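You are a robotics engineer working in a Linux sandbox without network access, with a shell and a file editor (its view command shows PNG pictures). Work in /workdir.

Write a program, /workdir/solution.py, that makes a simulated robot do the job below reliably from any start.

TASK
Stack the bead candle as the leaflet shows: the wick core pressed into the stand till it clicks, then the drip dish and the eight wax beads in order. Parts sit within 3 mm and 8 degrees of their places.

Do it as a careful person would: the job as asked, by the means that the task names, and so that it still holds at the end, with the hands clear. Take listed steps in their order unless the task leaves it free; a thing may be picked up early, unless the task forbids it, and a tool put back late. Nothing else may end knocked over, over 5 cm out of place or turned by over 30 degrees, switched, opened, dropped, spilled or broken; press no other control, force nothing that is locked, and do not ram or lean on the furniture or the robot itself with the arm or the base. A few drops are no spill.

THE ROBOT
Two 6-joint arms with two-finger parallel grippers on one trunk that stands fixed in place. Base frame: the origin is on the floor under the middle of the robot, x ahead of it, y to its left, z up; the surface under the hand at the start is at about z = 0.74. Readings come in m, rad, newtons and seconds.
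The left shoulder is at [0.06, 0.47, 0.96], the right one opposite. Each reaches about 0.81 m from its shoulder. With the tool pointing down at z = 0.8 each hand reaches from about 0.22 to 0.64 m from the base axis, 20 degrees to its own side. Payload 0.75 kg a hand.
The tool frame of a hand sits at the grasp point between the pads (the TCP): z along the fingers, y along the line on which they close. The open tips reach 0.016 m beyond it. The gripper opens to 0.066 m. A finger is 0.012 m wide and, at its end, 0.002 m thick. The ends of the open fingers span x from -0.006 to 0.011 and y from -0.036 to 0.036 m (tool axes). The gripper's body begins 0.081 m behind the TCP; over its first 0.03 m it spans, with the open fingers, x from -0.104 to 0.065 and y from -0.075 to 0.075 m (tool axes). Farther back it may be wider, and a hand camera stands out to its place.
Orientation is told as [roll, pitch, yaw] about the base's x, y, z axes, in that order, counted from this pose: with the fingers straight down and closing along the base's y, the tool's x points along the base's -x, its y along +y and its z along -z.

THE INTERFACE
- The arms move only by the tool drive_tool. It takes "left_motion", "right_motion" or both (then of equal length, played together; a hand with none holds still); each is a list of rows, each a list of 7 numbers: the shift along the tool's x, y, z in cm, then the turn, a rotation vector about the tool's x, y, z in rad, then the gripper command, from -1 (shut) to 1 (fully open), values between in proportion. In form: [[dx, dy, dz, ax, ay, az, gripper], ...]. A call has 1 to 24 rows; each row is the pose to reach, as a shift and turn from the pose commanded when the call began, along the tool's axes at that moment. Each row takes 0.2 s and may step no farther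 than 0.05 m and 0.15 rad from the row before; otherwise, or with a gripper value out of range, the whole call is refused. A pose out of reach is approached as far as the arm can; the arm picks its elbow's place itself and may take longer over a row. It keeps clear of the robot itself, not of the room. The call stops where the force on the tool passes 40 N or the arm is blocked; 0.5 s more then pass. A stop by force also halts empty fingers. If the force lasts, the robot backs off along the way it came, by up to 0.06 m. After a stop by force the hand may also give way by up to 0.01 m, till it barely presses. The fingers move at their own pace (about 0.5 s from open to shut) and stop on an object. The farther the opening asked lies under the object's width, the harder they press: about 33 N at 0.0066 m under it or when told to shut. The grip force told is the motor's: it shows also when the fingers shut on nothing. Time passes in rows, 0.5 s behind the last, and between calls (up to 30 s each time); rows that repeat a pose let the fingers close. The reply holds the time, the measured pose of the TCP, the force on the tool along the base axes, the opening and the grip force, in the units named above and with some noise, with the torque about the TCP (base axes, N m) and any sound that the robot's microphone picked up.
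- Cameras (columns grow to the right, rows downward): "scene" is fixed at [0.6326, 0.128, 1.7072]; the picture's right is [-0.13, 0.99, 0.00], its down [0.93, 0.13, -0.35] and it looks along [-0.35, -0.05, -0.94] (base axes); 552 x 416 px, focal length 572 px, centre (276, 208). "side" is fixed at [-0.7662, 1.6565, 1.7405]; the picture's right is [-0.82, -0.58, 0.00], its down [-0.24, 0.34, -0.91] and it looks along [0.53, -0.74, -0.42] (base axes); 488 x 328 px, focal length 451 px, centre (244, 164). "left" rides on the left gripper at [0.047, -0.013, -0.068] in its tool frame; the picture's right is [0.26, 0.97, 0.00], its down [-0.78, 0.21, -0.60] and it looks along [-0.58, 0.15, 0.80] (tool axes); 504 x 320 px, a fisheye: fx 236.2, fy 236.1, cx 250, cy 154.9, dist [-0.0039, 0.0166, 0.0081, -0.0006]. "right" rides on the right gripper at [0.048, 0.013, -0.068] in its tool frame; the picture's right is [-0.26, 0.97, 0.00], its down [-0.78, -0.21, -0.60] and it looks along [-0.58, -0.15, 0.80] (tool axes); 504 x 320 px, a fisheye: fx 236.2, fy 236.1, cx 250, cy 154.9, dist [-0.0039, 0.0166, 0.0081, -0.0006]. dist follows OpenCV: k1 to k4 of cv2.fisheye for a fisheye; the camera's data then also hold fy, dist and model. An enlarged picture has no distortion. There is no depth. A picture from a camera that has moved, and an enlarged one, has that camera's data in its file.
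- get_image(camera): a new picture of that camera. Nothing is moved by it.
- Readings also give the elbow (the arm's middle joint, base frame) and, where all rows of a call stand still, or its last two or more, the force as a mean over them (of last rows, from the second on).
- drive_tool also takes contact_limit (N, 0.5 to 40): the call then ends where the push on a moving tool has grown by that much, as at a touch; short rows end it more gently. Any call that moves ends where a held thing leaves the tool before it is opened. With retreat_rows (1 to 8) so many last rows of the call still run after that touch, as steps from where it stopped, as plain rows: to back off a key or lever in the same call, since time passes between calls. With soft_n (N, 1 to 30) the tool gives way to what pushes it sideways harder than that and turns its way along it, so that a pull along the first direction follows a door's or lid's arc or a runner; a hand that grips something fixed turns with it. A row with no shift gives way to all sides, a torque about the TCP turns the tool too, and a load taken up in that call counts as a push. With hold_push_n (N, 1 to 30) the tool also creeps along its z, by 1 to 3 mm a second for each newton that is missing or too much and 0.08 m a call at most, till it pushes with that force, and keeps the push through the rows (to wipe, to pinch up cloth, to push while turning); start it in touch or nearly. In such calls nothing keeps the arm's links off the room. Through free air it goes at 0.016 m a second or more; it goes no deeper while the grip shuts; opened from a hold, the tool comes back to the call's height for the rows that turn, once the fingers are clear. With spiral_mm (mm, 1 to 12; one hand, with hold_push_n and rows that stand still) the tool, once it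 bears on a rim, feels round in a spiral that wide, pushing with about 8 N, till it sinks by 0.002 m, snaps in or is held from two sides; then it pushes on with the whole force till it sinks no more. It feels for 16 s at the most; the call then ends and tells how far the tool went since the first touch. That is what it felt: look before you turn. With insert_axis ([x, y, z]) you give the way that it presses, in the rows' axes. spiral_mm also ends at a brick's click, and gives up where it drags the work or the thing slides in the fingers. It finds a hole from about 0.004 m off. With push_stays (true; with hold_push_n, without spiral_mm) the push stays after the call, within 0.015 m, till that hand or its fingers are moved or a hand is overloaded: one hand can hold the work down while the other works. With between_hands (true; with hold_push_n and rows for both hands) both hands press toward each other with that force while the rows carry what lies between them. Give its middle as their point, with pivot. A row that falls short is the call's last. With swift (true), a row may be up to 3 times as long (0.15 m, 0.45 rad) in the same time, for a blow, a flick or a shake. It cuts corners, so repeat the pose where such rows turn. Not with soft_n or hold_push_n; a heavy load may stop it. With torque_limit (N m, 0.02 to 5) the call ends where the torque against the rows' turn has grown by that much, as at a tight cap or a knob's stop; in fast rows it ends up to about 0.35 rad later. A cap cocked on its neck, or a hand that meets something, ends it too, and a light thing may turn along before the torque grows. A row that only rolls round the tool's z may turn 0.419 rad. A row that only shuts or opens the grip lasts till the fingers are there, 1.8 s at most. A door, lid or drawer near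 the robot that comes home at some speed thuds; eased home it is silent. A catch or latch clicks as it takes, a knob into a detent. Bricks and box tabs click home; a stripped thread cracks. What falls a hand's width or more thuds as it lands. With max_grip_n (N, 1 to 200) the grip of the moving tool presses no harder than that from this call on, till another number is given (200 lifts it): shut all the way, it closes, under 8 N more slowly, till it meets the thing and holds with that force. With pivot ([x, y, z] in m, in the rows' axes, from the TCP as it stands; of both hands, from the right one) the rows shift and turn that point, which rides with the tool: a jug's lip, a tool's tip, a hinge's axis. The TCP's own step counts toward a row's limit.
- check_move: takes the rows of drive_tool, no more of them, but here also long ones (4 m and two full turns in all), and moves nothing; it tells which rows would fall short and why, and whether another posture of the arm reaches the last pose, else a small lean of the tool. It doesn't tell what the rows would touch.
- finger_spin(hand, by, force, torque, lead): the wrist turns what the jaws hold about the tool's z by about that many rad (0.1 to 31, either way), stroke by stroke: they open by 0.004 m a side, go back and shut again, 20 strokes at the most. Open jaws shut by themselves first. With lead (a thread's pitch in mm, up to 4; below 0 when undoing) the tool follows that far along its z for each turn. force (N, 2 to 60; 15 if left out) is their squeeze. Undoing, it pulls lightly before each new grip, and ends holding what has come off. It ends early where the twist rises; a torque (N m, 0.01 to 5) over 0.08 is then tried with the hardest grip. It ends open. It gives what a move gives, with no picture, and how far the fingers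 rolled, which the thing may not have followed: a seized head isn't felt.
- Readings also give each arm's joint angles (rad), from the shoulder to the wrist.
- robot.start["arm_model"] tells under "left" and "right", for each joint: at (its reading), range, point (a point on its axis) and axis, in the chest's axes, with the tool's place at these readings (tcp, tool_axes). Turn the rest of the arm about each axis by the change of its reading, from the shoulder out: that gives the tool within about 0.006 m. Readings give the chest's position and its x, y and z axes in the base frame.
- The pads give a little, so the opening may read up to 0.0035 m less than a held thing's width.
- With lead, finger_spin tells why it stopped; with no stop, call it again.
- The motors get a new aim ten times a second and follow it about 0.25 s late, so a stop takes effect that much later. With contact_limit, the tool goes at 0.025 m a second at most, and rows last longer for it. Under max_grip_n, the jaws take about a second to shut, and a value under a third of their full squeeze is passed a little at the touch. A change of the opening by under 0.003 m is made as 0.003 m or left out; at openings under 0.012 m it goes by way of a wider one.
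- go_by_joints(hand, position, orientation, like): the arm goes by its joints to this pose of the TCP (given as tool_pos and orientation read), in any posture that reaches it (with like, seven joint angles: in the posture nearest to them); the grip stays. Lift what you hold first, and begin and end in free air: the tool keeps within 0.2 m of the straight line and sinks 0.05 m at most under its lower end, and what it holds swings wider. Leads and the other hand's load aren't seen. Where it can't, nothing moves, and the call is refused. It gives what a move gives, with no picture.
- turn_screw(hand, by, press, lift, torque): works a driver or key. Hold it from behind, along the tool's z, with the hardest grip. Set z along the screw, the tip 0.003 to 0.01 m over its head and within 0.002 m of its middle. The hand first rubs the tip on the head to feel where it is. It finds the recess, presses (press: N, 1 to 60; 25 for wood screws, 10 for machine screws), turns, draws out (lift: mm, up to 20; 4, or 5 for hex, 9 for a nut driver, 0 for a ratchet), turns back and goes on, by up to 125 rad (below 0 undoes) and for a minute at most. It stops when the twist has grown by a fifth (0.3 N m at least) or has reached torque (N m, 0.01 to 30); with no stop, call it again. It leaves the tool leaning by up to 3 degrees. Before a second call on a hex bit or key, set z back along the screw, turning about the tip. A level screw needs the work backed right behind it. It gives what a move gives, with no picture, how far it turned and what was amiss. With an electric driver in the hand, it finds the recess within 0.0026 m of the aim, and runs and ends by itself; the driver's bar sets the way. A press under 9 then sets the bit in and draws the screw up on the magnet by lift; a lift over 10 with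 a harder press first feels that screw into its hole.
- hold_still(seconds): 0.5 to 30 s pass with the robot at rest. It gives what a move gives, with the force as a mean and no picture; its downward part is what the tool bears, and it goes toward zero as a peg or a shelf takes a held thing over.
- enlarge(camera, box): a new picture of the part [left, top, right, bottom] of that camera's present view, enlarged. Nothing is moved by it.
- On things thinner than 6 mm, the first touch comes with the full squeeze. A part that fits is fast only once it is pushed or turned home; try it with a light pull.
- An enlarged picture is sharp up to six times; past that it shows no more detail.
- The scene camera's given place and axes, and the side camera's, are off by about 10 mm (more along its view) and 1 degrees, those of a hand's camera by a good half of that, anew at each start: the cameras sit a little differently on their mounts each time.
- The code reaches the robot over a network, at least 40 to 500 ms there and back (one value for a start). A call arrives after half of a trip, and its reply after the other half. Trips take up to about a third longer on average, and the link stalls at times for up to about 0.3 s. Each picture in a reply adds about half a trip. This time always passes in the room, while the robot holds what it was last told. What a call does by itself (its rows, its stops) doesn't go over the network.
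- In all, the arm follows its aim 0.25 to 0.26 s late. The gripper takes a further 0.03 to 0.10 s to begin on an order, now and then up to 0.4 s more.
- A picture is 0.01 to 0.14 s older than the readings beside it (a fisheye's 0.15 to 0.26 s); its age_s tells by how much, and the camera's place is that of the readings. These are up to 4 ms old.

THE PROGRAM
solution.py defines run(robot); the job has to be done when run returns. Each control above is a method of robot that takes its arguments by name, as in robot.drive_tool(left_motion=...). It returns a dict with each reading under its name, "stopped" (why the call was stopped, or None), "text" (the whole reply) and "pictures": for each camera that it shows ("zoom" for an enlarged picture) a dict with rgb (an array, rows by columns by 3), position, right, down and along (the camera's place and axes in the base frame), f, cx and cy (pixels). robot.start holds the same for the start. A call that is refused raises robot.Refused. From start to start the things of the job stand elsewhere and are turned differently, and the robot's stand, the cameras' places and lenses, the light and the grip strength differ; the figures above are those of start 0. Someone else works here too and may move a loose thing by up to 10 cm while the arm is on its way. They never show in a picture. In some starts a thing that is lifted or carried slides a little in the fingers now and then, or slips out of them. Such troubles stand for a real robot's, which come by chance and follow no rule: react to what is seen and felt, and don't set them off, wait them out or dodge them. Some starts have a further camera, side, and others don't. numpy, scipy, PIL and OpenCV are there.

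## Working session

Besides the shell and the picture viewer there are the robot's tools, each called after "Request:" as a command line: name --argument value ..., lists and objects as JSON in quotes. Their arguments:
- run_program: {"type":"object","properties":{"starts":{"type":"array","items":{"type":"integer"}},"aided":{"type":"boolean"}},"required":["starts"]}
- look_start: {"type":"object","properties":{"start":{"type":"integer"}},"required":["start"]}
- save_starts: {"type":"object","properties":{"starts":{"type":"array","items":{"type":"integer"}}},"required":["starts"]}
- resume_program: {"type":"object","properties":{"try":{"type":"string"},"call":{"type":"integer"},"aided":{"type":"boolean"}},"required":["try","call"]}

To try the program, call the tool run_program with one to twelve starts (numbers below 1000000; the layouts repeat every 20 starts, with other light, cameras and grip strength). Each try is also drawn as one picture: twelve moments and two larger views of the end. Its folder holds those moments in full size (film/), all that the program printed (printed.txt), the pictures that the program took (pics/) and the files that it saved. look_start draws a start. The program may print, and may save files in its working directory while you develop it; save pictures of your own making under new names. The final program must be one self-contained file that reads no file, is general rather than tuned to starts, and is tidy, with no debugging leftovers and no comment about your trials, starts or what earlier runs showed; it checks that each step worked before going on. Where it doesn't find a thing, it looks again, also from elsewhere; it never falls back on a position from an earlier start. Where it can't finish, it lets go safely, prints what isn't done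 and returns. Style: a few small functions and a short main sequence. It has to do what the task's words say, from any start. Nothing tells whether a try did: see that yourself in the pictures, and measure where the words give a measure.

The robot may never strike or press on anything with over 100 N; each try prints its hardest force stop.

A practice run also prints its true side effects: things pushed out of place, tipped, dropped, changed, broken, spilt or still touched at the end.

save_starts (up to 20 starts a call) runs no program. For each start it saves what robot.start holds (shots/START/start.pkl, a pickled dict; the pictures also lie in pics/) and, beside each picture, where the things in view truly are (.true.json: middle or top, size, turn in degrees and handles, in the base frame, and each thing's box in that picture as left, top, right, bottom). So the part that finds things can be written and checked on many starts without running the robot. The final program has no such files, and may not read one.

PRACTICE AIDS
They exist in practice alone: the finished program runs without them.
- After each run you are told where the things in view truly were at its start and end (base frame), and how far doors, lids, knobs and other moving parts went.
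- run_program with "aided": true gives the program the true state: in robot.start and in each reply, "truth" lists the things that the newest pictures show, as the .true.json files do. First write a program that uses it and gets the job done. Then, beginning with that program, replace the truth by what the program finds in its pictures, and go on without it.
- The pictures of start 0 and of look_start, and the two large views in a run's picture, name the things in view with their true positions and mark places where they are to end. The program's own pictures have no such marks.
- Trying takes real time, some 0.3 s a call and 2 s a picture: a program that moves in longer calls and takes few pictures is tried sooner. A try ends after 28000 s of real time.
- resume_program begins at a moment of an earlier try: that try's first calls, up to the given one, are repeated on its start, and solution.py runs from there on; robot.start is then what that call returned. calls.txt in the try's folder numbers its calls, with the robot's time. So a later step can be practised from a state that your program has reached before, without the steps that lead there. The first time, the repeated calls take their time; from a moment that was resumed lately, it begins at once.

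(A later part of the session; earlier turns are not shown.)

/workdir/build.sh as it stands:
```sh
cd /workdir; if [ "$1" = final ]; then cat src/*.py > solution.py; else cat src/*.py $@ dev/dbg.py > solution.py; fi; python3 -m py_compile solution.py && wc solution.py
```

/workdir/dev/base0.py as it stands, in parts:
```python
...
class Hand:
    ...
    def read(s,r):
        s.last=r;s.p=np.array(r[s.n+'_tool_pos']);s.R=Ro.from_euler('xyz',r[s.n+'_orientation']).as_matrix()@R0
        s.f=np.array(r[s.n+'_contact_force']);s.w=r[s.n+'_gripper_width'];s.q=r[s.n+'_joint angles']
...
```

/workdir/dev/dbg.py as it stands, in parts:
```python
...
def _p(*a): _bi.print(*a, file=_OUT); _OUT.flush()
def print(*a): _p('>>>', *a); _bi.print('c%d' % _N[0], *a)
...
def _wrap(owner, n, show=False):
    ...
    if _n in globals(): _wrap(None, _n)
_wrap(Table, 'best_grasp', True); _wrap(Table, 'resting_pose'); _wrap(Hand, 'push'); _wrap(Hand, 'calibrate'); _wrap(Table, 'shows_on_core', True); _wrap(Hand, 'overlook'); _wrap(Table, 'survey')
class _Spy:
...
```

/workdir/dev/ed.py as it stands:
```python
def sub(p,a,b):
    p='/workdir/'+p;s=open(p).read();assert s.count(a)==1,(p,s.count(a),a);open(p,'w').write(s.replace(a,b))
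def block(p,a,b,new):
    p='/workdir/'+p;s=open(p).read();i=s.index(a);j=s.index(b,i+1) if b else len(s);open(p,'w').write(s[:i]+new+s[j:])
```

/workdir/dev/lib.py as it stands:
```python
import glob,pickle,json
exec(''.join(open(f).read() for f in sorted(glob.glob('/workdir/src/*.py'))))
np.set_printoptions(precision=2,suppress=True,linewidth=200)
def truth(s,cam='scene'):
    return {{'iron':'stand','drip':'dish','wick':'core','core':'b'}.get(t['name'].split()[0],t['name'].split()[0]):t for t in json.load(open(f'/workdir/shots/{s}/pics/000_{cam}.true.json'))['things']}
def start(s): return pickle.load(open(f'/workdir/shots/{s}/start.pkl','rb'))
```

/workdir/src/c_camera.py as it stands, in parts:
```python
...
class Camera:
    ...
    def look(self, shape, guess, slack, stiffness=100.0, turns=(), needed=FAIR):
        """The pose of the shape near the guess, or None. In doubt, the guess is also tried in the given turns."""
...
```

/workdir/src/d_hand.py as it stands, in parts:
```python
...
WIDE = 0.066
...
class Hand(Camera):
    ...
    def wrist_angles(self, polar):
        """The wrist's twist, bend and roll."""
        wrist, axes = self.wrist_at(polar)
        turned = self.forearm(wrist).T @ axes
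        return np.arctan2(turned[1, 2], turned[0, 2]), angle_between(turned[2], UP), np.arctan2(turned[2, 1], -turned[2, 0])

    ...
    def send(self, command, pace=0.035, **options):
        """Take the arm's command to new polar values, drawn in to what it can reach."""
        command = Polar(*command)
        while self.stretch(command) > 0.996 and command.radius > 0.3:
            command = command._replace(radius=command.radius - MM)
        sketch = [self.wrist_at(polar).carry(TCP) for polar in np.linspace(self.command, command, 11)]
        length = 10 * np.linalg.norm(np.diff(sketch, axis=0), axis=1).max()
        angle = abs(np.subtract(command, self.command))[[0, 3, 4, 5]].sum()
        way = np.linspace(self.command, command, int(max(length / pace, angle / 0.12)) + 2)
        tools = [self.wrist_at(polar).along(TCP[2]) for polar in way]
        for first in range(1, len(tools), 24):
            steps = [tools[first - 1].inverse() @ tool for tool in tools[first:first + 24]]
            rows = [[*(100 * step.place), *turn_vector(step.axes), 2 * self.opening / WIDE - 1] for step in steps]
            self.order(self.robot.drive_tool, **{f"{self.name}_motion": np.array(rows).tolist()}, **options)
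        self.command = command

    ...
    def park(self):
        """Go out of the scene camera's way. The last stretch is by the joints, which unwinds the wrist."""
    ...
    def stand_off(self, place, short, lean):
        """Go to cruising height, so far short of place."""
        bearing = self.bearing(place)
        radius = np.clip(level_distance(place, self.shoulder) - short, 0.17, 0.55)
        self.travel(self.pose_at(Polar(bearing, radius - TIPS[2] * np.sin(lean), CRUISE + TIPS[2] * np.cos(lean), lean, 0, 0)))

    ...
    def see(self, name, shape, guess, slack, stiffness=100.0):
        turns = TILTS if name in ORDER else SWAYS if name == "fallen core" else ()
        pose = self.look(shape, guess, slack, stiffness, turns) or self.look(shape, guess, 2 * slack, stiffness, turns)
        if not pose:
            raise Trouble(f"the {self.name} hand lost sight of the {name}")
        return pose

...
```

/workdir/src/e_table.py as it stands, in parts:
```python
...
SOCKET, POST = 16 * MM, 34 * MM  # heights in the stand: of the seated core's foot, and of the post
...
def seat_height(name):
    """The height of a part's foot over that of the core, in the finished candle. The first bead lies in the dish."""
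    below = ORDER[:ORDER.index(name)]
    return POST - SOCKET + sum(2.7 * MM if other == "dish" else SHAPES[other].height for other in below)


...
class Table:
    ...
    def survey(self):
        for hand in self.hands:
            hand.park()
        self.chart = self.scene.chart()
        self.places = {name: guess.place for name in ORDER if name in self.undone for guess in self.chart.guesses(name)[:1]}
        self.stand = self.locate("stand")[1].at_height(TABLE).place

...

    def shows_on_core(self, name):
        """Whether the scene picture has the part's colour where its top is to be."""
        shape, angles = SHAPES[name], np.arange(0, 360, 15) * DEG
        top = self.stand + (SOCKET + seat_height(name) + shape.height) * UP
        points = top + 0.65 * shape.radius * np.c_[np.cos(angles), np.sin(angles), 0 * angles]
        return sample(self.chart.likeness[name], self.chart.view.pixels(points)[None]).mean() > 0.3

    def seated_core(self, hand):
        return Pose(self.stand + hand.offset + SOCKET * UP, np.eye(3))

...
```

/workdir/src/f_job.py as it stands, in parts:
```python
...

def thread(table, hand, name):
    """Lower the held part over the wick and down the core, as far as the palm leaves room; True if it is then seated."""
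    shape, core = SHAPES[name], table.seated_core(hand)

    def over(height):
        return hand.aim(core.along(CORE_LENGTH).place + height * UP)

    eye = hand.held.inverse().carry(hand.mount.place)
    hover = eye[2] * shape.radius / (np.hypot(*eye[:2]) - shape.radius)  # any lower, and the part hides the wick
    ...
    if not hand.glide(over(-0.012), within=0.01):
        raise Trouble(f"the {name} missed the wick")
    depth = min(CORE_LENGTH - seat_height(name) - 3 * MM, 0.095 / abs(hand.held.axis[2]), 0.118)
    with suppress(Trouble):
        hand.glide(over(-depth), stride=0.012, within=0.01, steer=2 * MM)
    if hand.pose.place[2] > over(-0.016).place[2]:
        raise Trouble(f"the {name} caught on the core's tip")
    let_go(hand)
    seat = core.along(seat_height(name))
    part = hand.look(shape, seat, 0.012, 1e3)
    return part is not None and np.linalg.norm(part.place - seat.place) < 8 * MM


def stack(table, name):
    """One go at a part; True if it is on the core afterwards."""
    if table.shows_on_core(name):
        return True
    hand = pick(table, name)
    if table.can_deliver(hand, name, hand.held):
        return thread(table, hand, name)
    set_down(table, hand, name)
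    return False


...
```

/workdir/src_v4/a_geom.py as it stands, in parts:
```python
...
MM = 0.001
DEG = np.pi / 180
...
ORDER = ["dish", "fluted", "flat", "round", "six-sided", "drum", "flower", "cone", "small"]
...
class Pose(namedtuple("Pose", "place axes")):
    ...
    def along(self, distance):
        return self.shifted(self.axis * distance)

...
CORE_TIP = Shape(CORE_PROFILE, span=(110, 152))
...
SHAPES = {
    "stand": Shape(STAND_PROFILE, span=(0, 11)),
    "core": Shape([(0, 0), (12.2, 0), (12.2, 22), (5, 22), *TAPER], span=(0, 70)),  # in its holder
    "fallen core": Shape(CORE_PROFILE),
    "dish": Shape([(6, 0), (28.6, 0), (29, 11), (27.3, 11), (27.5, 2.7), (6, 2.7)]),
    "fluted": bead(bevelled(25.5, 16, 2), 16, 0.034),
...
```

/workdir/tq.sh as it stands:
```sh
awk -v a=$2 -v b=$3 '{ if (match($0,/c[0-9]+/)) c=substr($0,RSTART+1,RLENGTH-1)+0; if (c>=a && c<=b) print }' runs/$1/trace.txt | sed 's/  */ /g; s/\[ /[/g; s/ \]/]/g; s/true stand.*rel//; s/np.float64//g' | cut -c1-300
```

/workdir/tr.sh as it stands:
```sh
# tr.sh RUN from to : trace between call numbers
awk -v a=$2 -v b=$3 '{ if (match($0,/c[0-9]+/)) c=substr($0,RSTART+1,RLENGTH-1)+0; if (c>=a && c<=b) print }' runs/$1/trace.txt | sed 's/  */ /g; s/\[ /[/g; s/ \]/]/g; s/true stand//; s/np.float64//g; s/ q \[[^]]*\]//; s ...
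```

```bash
cd /workdir && python3 - <<'EOF'
import sys;sys.path[:0]=['dev','.']
from lib import *
print(np.array(start(0)['arm_model']['right']['range'])/DEG)
EOF
sh tq.sh 018_start69 194 296 | grep -v "^ c[0-9]* \|fit core" | cut -c1-200; sh tq.sh 018_start69 288 296 | cut -c1-200; grep -h "at its end" runs/01[4-8]*/trace.txt | cut -c1-200
```

```text
[[-175.  175.]
 [-104.   70.]
 [   0.    0.]
 [   2.  178.]
 [-175.  175.]
 [-105.  126.]
 [-175.  175.]]
 #55 c199 fit stand 0.73 at [488.3 83.9 729.6] d [6.3 -2.2 -10.4] ax [-0.3 -0.1] | err [5.2 3.8 -10.4] tilt 0
== seat_core core c199 t208
== pick core fallen core c199 t208
 #60 c204 fit fallen core 0.76 at [458.3 9.7 687.4] d [17.3 -6.7 -51.9] ax [56.5 1.2] | err [15.3 0.3 -45.] tilt 90
 #61 c204 fit fallen core 0.76 at [458.4 9.6 687.1] d [17.3 -6.8 -52.1] ax [56.5 1.2] | err [15.3 0.2 -45.2] tilt 90
== best_grasp fallen core left c204 t214
 -> Grasp(cost=(8.584493156546843), lean=90, spin=(0.8377580409572782))
== best_grasp fallen core right c204 t214
 -> Grasp(cost=(7.829439331247722), lean=90, spin=(-0.6981317007977318))
== overlook fallen core right c204 t215
 #62 c207 fit fallen core 0.41 at [428.9 7.5 739.2] d [0.7 -5.1 -15.4] ax [57.2 -1.] | err [-13.3 -4.8 -0.9] tilt 90
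 #63 c207 fit fallen core 0.71 at [434.1 13.5 729.7] d [5.6 -1.5 -22.7] ax [57. -2.7] | err [-8.4 -1.1 -8.2] tilt 90
== best_grasp fallen core right c207 t219
 -> Grasp(cost=(16.535624009669103), lean=-90, spin=(2.3736477827122884))
 #64 c211 fit fallen core 0.78 at [440.6 10. 745.5] d [7. -0.3 7.2] ax [57.3 -0.3] | err [-1.4 -1.4 -0.9] tilt 90
 glide True off [-0.4 -1.6 -2.3]
 #65 c219 fit fallen core 0.77 at [441.4 9.5 746.] d [0.8 -0.3 0.2] ax [57.3 -0.2] | err [-0.6 -1.8 -0.6] tilt 90
 glide False off [0.8 -1.1 11.2]
 #66 c224 fit fallen core 0.77 at [441.2 9.9 746.] d [-0.2 0.3 0.1] ax [57.3 -0.3] | err [-0.8 -1.4 -0.5] tilt 90
 glide True off [-1.1 1.2 0.7]
 #67 c230 fit fallen core 0.75 at [441.4 9.9 745.5] d [0.2 -0.1 -0.] ax [57.3 -0.3] | err [-0.6 -1.5 -0.6] tilt 90
 glide True off [1.9 1.9 2.]
 #68 c238 fit CORE_FOOT 0.64 at [439.7 15.3 772.2] d [-3.9 1.7 -4.8] ax [57.3 -0.2] | err [-5.3 1. -6.4] tilt 89
 held: tips ahead -2.0 up 40.6 lean -96.9 side -0.9
== set_down core right c238 t246
== resting_pose fallen core right c238 t246
 glide True off [0.2 0.2 0.2]
== let_go right c252 t313
== survey c254 t315
 #69 c260 fit stand 0.73 at [488.4 83.9 729.6] d [6.3 -0.1 -10.4] ax [-0.4 -0.2] | err [5.2 3.8 -10.4] tilt 0
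== seat_core core c260 t322
== pick core fallen core c260 t322
 #74 c265 fit fallen core 0.80 at [429.7 -215.6 739.5] d [4.3 1.9 -11.9] ax [6.5 56.9] | err [6.3 1.9 -13.9] tilt 90
 #75 c265 fit fallen core 0.81 at [429.8 -215.7 739.3] d [4.4 1.8 -12.2] ax [6.5 56.9] | err [6.4 1.8 -14.2] tilt 90
== best_grasp fallen core left c265 t328
 -> Grasp(cost=(19.336399792010653), lean=58, spin=(1.9547687622336491))
== best_grasp fallen core right c265 t328
 -> Grasp(cost=(1.6635729733646685), lean=58, spin=(0.8377580409572782))
== overlook fallen core right c265 t328
 #76 c268 fit fallen core 0.68 at [412.6 -223.9 757.1] d [-3.6 -4.5 3.8] ax [8.9 56.4] | err [-7.6 -7. -2.5] tilt 90
 #77 c268 fit fallen core 0.69 at [411.8 -224.4 758.7] d [-3.2 -5.5 2.6] ax [9.8 56.1] | err [-7.2 -8. -3.6] tilt 90
== best_grasp fallen core right c268 t332
 -> Grasp(cost=(2.0397760527199527), lean=67, spin=(0.8377580409572782))
 #78 c272 fit fallen core 0.82 at [417.6 -221.4 755.] d [1.7 4.1 4.] ax [6.8 56.9] | err [-5.4 -4. 0.3] tilt 90
 glide True off [0.4 -0.1 0.2]
 #79 c282 fit fallen core 0.64 at [416.9 -209.3 753.9] d [-0.8 12.1 2.6] ax [6.7 56.9] | err [-8.2 -21.9 2.9] tilt 90
 glide False off [-0.4 0.8 2.9]
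 #80 c289 fit fallen core 0.77 at [418.9 -196.1 753.3] d [1.7 13.3 -0.7] ax [6.5 56.9] | err [-6.5 -8.6 2.2] tilt 90
 glide False off [-3. -10. 2.4]
 #81 c294 fit fallen core 0.81 at [419.2 -191.5 754.4] d [0.7 4.6 -1.9] ax [6.8 56.9] | err [-4.8 -4. 0.3] tilt 90
>>> Trouble: the fingers did not get round the fallen core
== survey c294 t353
 !c295 drive_tool ['right hand out of reach, approached as far as the arm can: row 7 (row 7: joint 5 at its end (1 is at the shoulder); short by 0.01 m and 0.0 rad)']
 #80 c289 fit fallen core 0.77 at [418.9 -196.1 753.3] d [1.7 13.3 -0.7] ax [6.5 56.9] | err [-6.5 -8.6 2.2] tilt 90
 c290 r [426.4 -164.9 753.4] lag [-5.7 -1.4 -6.4 -4.] att [-24.2 13.2 -34.] q [-13.5 93.8 -34.7] F [-3.5 -4.5 3.6] w 32.4 
 c291 r [426.5 -163.1 753.3] lag [-9.8 -1.1 -4.5 -4.1] att [-24.1 13.2 -34.] q [-13.7 93.9 -34.3] F [1.9 -1.4 6.9] w 32.4 
 c292 r [419.9 -169.7 753.4] lag [3.5 -1.2 -9.1 -2.3] att [-24.2 13.5 -34.8] q [-13.9 90.6 -34.9] F [5. 6.5 4.2] w 32.7 
 glide False off [-3. -10. 2.4]
 #81 c294 fit fallen core 0.81 at [419.2 -191.5 754.4] d [0.7 4.6 -1.9] ax [6.8 56.9] | err [-4.8 -4. 0.3] tilt 90
>>> Trouble: the fingers did not get round the fallen core
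== survey c294 t353
 !c295 drive_tool ['right hand out of reach, approached as far as the arm can: row 7 (row 7: joint 5 at its end (1 is at the shoulder); short by 0.01 m and 0.0 rad)']
   !c429 drive_tool ['left hand out of reach, approached as far as the arm can: row 1 (row 1: joint 6 at its end (1 is at the shoulder); short by 0.003 m and 0.017 rad)']
   !c452 drive_tool ['left hand out of reach, approached as far as the arm can: row 2 (row 2: joint 6 at its end (1 is at the shoulder); short by 0.004 m and 0.017 rad)']
   !c474 drive_tool ['left hand out of reach, approached as far as the arm can: row 1 (row 1: joint 6 at its end (1 is at the shoulder); short by 0.005 m and 0.017 rad)']
   !c499 drive_tool ['left hand out of reach, approached as far as the arm can: row 2 (row 2: joint 6 at its end (1 is at the shoulder); short by 0.004 m and 0.0 rad)']
   !c520 drive_tool ['left hand out of reach, approached as far as the arm can: row 2 (row 2: joint 6 at its end (1 is at the shoulder); short by 0.005 m and 0.017 rad)']
   !c541 drive_tool ['left hand out of reach, approached as far as the arm can: row 1 (row 1: joint 6 at its end (1 is at the shoulder); short by 0.004 m and 0.0 rad)']
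   !c563 drive_tool ['left hand out of reach, approached as far as the arm can: row 2 (row 2: joint 6 at its end (1 is at the shoulder); short by 0.003 m and 0.0 rad)']
   !c193 drive_tool ['left hand out of reach, approached as far as the arm can: row 2 (row 2: joint 2 at its end (1 is at the shoulder); short by 0.005 m and 0.017 rad)']
   !c436 drive_tool ['right hand out of reach, approached as far as the arm can: row 1 (row 1: joint 2 at its end (1 is at the shoulder); short by 0.004 m and 0.0 rad)']
   !c488 drive_tool ['right hand out of reach, approached as far as the arm can: row 1 (row 1: joint 2 at its end (1 is at the shoulder); short by 0.005 m and 0.0 rad)']
   !c177 drive_tool ['right hand out of reach, approached as far as the arm can: row 6 (row 6: joint 5 at its end (1 is at the shoulder); short by 0.009 m and 0.0 rad)', 'head pan, tilt: [0.108, 1.058
   !c1167 drive_tool ['left hand out of reach, approached as far as the arm can: row 2 (row 2: joint 2 at its end (1 is at the shoulder); short by 0.005 m and 0.017 rad)', 'head pan, tilt: [0.108, 1.0
   !c211 drive_tool ['right hand out of reach, approached as far as the arm can: row 6 (row 6: joint 5 at its end (1 is at the shoulder); short by 0.029 m and 0.0 rad)']
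   !c179 drive_tool ['right hand out of reach, approached as far as the arm can: row 6 (row 6: joint 5 at its end (1 is at the shoulder); short by 0.022 m and 0.0 rad)']
   !c295 drive_tool ['right hand out of reach, approached as far as the arm can: row 7 (row 7: joint 5 at its end (1 is at the shoulder); short by 0.01 m and 0.0 rad)']
   !c307 drive_tool ['right hand out of reach, approached as far as the arm can: row 14 (row 14: joint 5 at its end (1 is at the shoulder); short by 0.008 m and 0.035 rad)']
   !c308 drive_tool ['right hand out of reach, approached as far as the arm can: row 1 (row 1: joint 5 at its end (1 is at the shoulder); short by 0.019 m and 0.0 rad)']
   !c320 drive_tool ['right hand out of reach, approached as far as the arm can: row 13 (row 13: joint 5 at its end (1 is at the shoulder); short by 0.004 m and 0.017 rad)']
   !c321 drive_tool ['right hand out of reach, approached as far as the arm can: row 1 (row 1: joint 5 at its end (1 is at the shoulder); short by 0.012 m and 0.0 rad)']
   !c84 drive_tool ['right hand out of reach, approached as far as the arm can: row 6 (row 6: joint 5 at its end (1 is at the shoulder); short by 0.021 m and 0.0 rad)']
```

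```bash
cd /workdir && sh tr.sh 016_start72 314 323 | cut -c1-170; echo; sh tr.sh 017_start17 514 523 | cut -c1-170; echo; sh tr.sh 017_start73 1024 1031 | cut -c1-170; echo; sh tr.sh 017_start78 427 434 | cut -c1-170; python3 - <<'EOF'
import glob,re,collections,numpy as np
R=collections.defaultdict(list)
for f in glob.glob('/workdir/runs/01[4-8]*/trace.txt'):
    L=open(f).read().split('\n')
    for i,l in enumerate(L):
        if l.startswith('== let_go'):
            for k in L[i+1:i+8]:
                if k.startswith('=='):break
                m=re.search(r'fit (\S+) ([\d.]+) at \[.*?\] d \[(.*?)\]',k)
                if m: R[m[1]].append((float(m[2]),round(float(np.linalg.norm(np.array(m[3].split(),float))),1)))
for n,v in R.items(): print(n,len(v),'low',sorted(v)[:5],'far',sorted(v,key=lambda e:-e[1])[:4])
EOF
```

```text
 c314 r [345.5 -5.7 789.1] lag [-6.6 1.8 8.3 3.7] F [0.1 -2.7 17.6] w 57.4  [339. 5.]/0 dish rel [-1. 0. 793.]/11
 c315 r [346.4 -4.6 788.8] lag [-6.8 1.8 13.9 7.5] F [0.6 -3.8 20.6] w 57.4  [339. 5.]/0 dish rel [0. 1. 792.]/6
 c316 r [345.2 -5.7 789.3] lag [-7. 0.7 -2.1 3.8] F [6. 4.6 4.] w 57.3  [339. 5.]/0 dish rel [-1. 0. 792.]/6
 glide False off [1.8 1.3 7.6]
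== let_go right c316 t485
 c317 r [337.1 -6.1 786.5] lag [-0.7 0.4 -3.3 -0.8] F [0.4 0.7 2.4] w 66.0 
 c318 r [327.8 -22.8 830.6] lag [-1. 1.9 -16.8 -5.6] F [1.2 3.4 -1.] w 66.0 
 #68 c320 fit dish 0.23 at [349.3 -2.7 758.3] d [5.7 4.1 11.] ax [-0.8 -0.1] | err [10.2 -8.7 -15.2] tilt 0
== survey c320 t491
 c321 r [330. -23.4 979.8] lag [-0.2 5.7 -20.5 -8.9] F [0.2 0.2 -2.5] w 66.0 
 c322 r [258.4 -479.2 1020.5] lag [1.1 2.4 -1.7 -1.1] F [1.7 -0.8 0.9] w 66.0 

 #115 c514 fit flat 0.63 at [316.2 256.1 775.7] d [-0.3 0.1 -0.1] ax [-0.6 0.8] | err [-8.9 0.2 -2.3] tilt 1
 held: tips ahead 1.7 up 3.2 lean 29.0 side 0.3
== thread flat left c514 t489
 c515 l [314.4 254.9 955.7] lag [1.2 0.8 -6.5 -6.2] F [0.3 -0.1 -2.7] w 44.1  [422. 115.]/0 flat rel [-96. 144. 959.]/1
>>> Trouble: test drop
== let_go left c519 t494
 c520 l [408.1 115.4 962.1] lag [-0.2 0.4 0.1 -0.2] F [-2.2 1.5 -1.4] w 65.7 
 c521 l [395.8 129. 1008.3] lag [0.8 8.6 -8.6 -6.1] F [0.3 -0.5 -1.7] w 65.7 
== survey c521 t495
 c522 l [254.9 463. 1021.8] lag [-0.3 4.7 0.7 1.3] F [2. 0. 0.7] w 65.7 

 c1024 l [416.4 396.9 954.8] lag [0.6 2.1 -8.9 -6.7] F [0.5 -0.5 -1.2] w 27.0  [464. 66.]/0 small rel [-46. 340. 961.]/6
>>> Trouble: test drop
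== let_go left c1028 t1091
 c1029 l [455.2 57.5 964.] lag [0.1 0.2 -0.1 -0.] F [-1. 1.4 0.1] w 65.9 
 c1030 l [439.3 74.9 1006.7] lag [-0.9 4.7 -13.3 -6.] F [0.2 0. -2.1] w 65.9 
== survey c1030 t1093
 c1031 l [256.2 455.7 1019.8] lag [-0.2 -2.5 -3.1 2.] F [1.7 -0.2 1.9] w 65.9 

 !c427 drive_tool ['head pan, tilt: [0.108, 1.058]']
 c427 l [511. 213.4 948.6] lag [0.7 4.8 -19.9 -9.9] F [0.7 -0.1 -1.9] w 48.8  [443. 82.]/0 fluted rel [66. 135. 953.]/3
 !c428 drive_tool ['head pan, tilt: [0.108, 1.058]']
>>> Trouble: test drop
 !c431 hold_still ['head pan, tilt: [0.108, 1.058]']
== let_go left c431 t457
 !c432 drive_tool ['head pan, tilt: [0.108, 1.058]']
 c432 l [443.6 81.1 960.8] lag [-0.2 0.4 0.3 0.] F [-0.6 0.8 0.7] w 65.5 
 !c433 drive_tool ['head pan, tilt: [0.108, 1.058]']
 c433 l [428.8 96.9 1005.6] lag [0.2 5.6 -11.2 -5.2] F [-0.4 -0.4 -1.8] w 65.5 
== survey c433 t458
 !c434 drive_tool ['head pan, tilt: [0.108, 1.058]']
 c434 l [264.2 462.8 1025.1] lag [1.1 0.3 1.5 1.9] F [1.8 0.8 1.2] w 65.5 
dish 25 low [(0.23, 13.0), (0.51, 0.7), (0.51, 1.5), (0.51, 1.6), (0.51, 1.6)] far [(0.23, 13.0), (0.56, 3.7), (0.61, 3.3), (0.58, 2.7)]
fluted 25 low [(0.47, 1.5), (0.51, 0.9), (0.51, 1.3), (0.51, 2.2), (0.52, 1.1)] far [(0.54, 2.4), (0.52, 2.4), (0.51, 2.2), (0.54, 2.1)]
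flat 24 low [(0.46, 1.2), (0.46, 1.3), (0.46, 2.4), (0.47, 0.9), (0.47, 1.1)] far [(0.46, 2.4), (0.49, 1.9), (0.52, 1.7), (0.51, 1.7)]
round 23 low [(0.46, 1.4), (0.47, 1.2), (0.48, 1.3), (0.49, 1.6), (0.52, 1.1)] far [(0.59, 2.5), (0.6, 1.7), (0.59, 1.7), (0.49, 1.6)]
six-sided 23 low [(0.56, 0.5), (0.59, 1.4), (0.6, 0.9), (0.61, 0.7), (0.61, 0.9)] far [(0.62, 20.2), (0.63, 2.0), (0.7, 1.8), (0.63, 1.7)]
drum 23 low [(0.23, 13.9), (0.56, 0.5), (0.56, 0.6), (0.57, 0.9), (0.57, 1.1)] far [(0.23, 13.9), (0.63, 2.3), (0.57, 2.0), (0.59, 1.5)]
flower 23 low [(0.28, 13.6), (0.58, 0.4), (0.58, 0.6), (0.58, 1.0), (0.58, 1.7)] far [(0.28, 13.6), (0.58, 1.8), (0.59, 1.7), (0.58, 1.7)]
cone 22 low [(0.15, 16.6), (0.5, 1.2), (0.51, 0.2), (0.51, 1.3), (0.52, 1.4)] far [(0.15, 16.6), (0.53, 1.5), (0.52, 1.4), (0.56, 1.4)]
small 21 low [(0.17, 10.9), (0.55, 0.8), (0.57, 0.5), (0.58, 0.3), (0.58, 0.3)] far [(0.17, 10.9), (0.61, 1.2), (0.58, 1.0), (0.6, 1.0)]
```

```bash
cd /workdir && cat > /tmp/e.py <<'EOF'
import sys; sys.path.insert(0,'/workdir/dev')
from ed import *
block('src/e_table.py','    def shows_on_core','    def seated_core','')
sub('src/f_job.py','''def thread(table''','''def is_seated(hand, name, core):
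    """Whether the hand sees the part in its place on the core."""
    seat = core.along(seat_height(name))
    part = hand.look(SHAPES[name], seat, 0.012, 1e3)
    return part is not None and np.linalg.norm(part.place - seat.place) < 6 * MM


def inspect(table, hand, name):
    """Go and see whether a part that was lost from sight has come to lie in its place."""
    core = table.seated_core(hand)
    hand.stand_off(core.place, 0.07, 0.0)
    core = hand.see("wick", CORE_TIP, core, 0.025, 1e6)
    seated = is_seated(hand, name, core)
    hand.park()
    return seated


def thread(table''')
sub('src/f_job.py','''    seat = core.along(seat_height(name))
    part = hand.look(shape, seat, 0.012, 1e3)
    return part is not None and np.linalg.norm(part.place - seat.place) < 8 * MM
''','''    return is_seated(hand, name, core)
''')
sub('src/f_job.py','''    if table.shows_on_core(name):
''','''    if any(name in dict(hand.tried) and inspect(table, hand, name) for hand in table.hands):
''')
sub('src/d_hand.py','''            command = command._replace(radius=command.radius - MM)
''','''            command = command._replace(radius=command.radius - MM)
        while self.wrist_angles(command)[1] > 120 * DEG and command.lean < 0:
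            command = command._replace(lean=command.lean + DEG)
''')
sub('dev/dbg.py',"_wrap(Table, 'shows_on_core', True);","_wrap(None, 'inspect', True);")
EOF
python3 /tmp/e.py; cat > dev/insp.py <<'EOF'


_persist = persist
def persist(table, step, name):
    ok = _persist(table, step, name)
    k = (['core'] + ORDER).index(name)
    if ok:
        table.survey()
        hand = table.hands[(k + int(table.stand[0] * 1e4)) % 2]
        core = table.seated_core(hand)
        _p('INSP', name)
        hand.opening = WIDE
        hand.stand_off(core.place, 0.07, 0.0)
        hand.look(CORE_TIP, core, 0.025, 1e6)
        stand = hand.look(SHAPES['stand'], core.along(-SOCKET), 0.03, 1e5)
        if stand:
            for n in ORDER[max(k - 1, 0):k + 1]: is_seated(hand, n, stand.along(SOCKET))
    return ok
EOF
sh build.sh dev/insp.py
```

```text
 1216  7330 59912 solution.py
```

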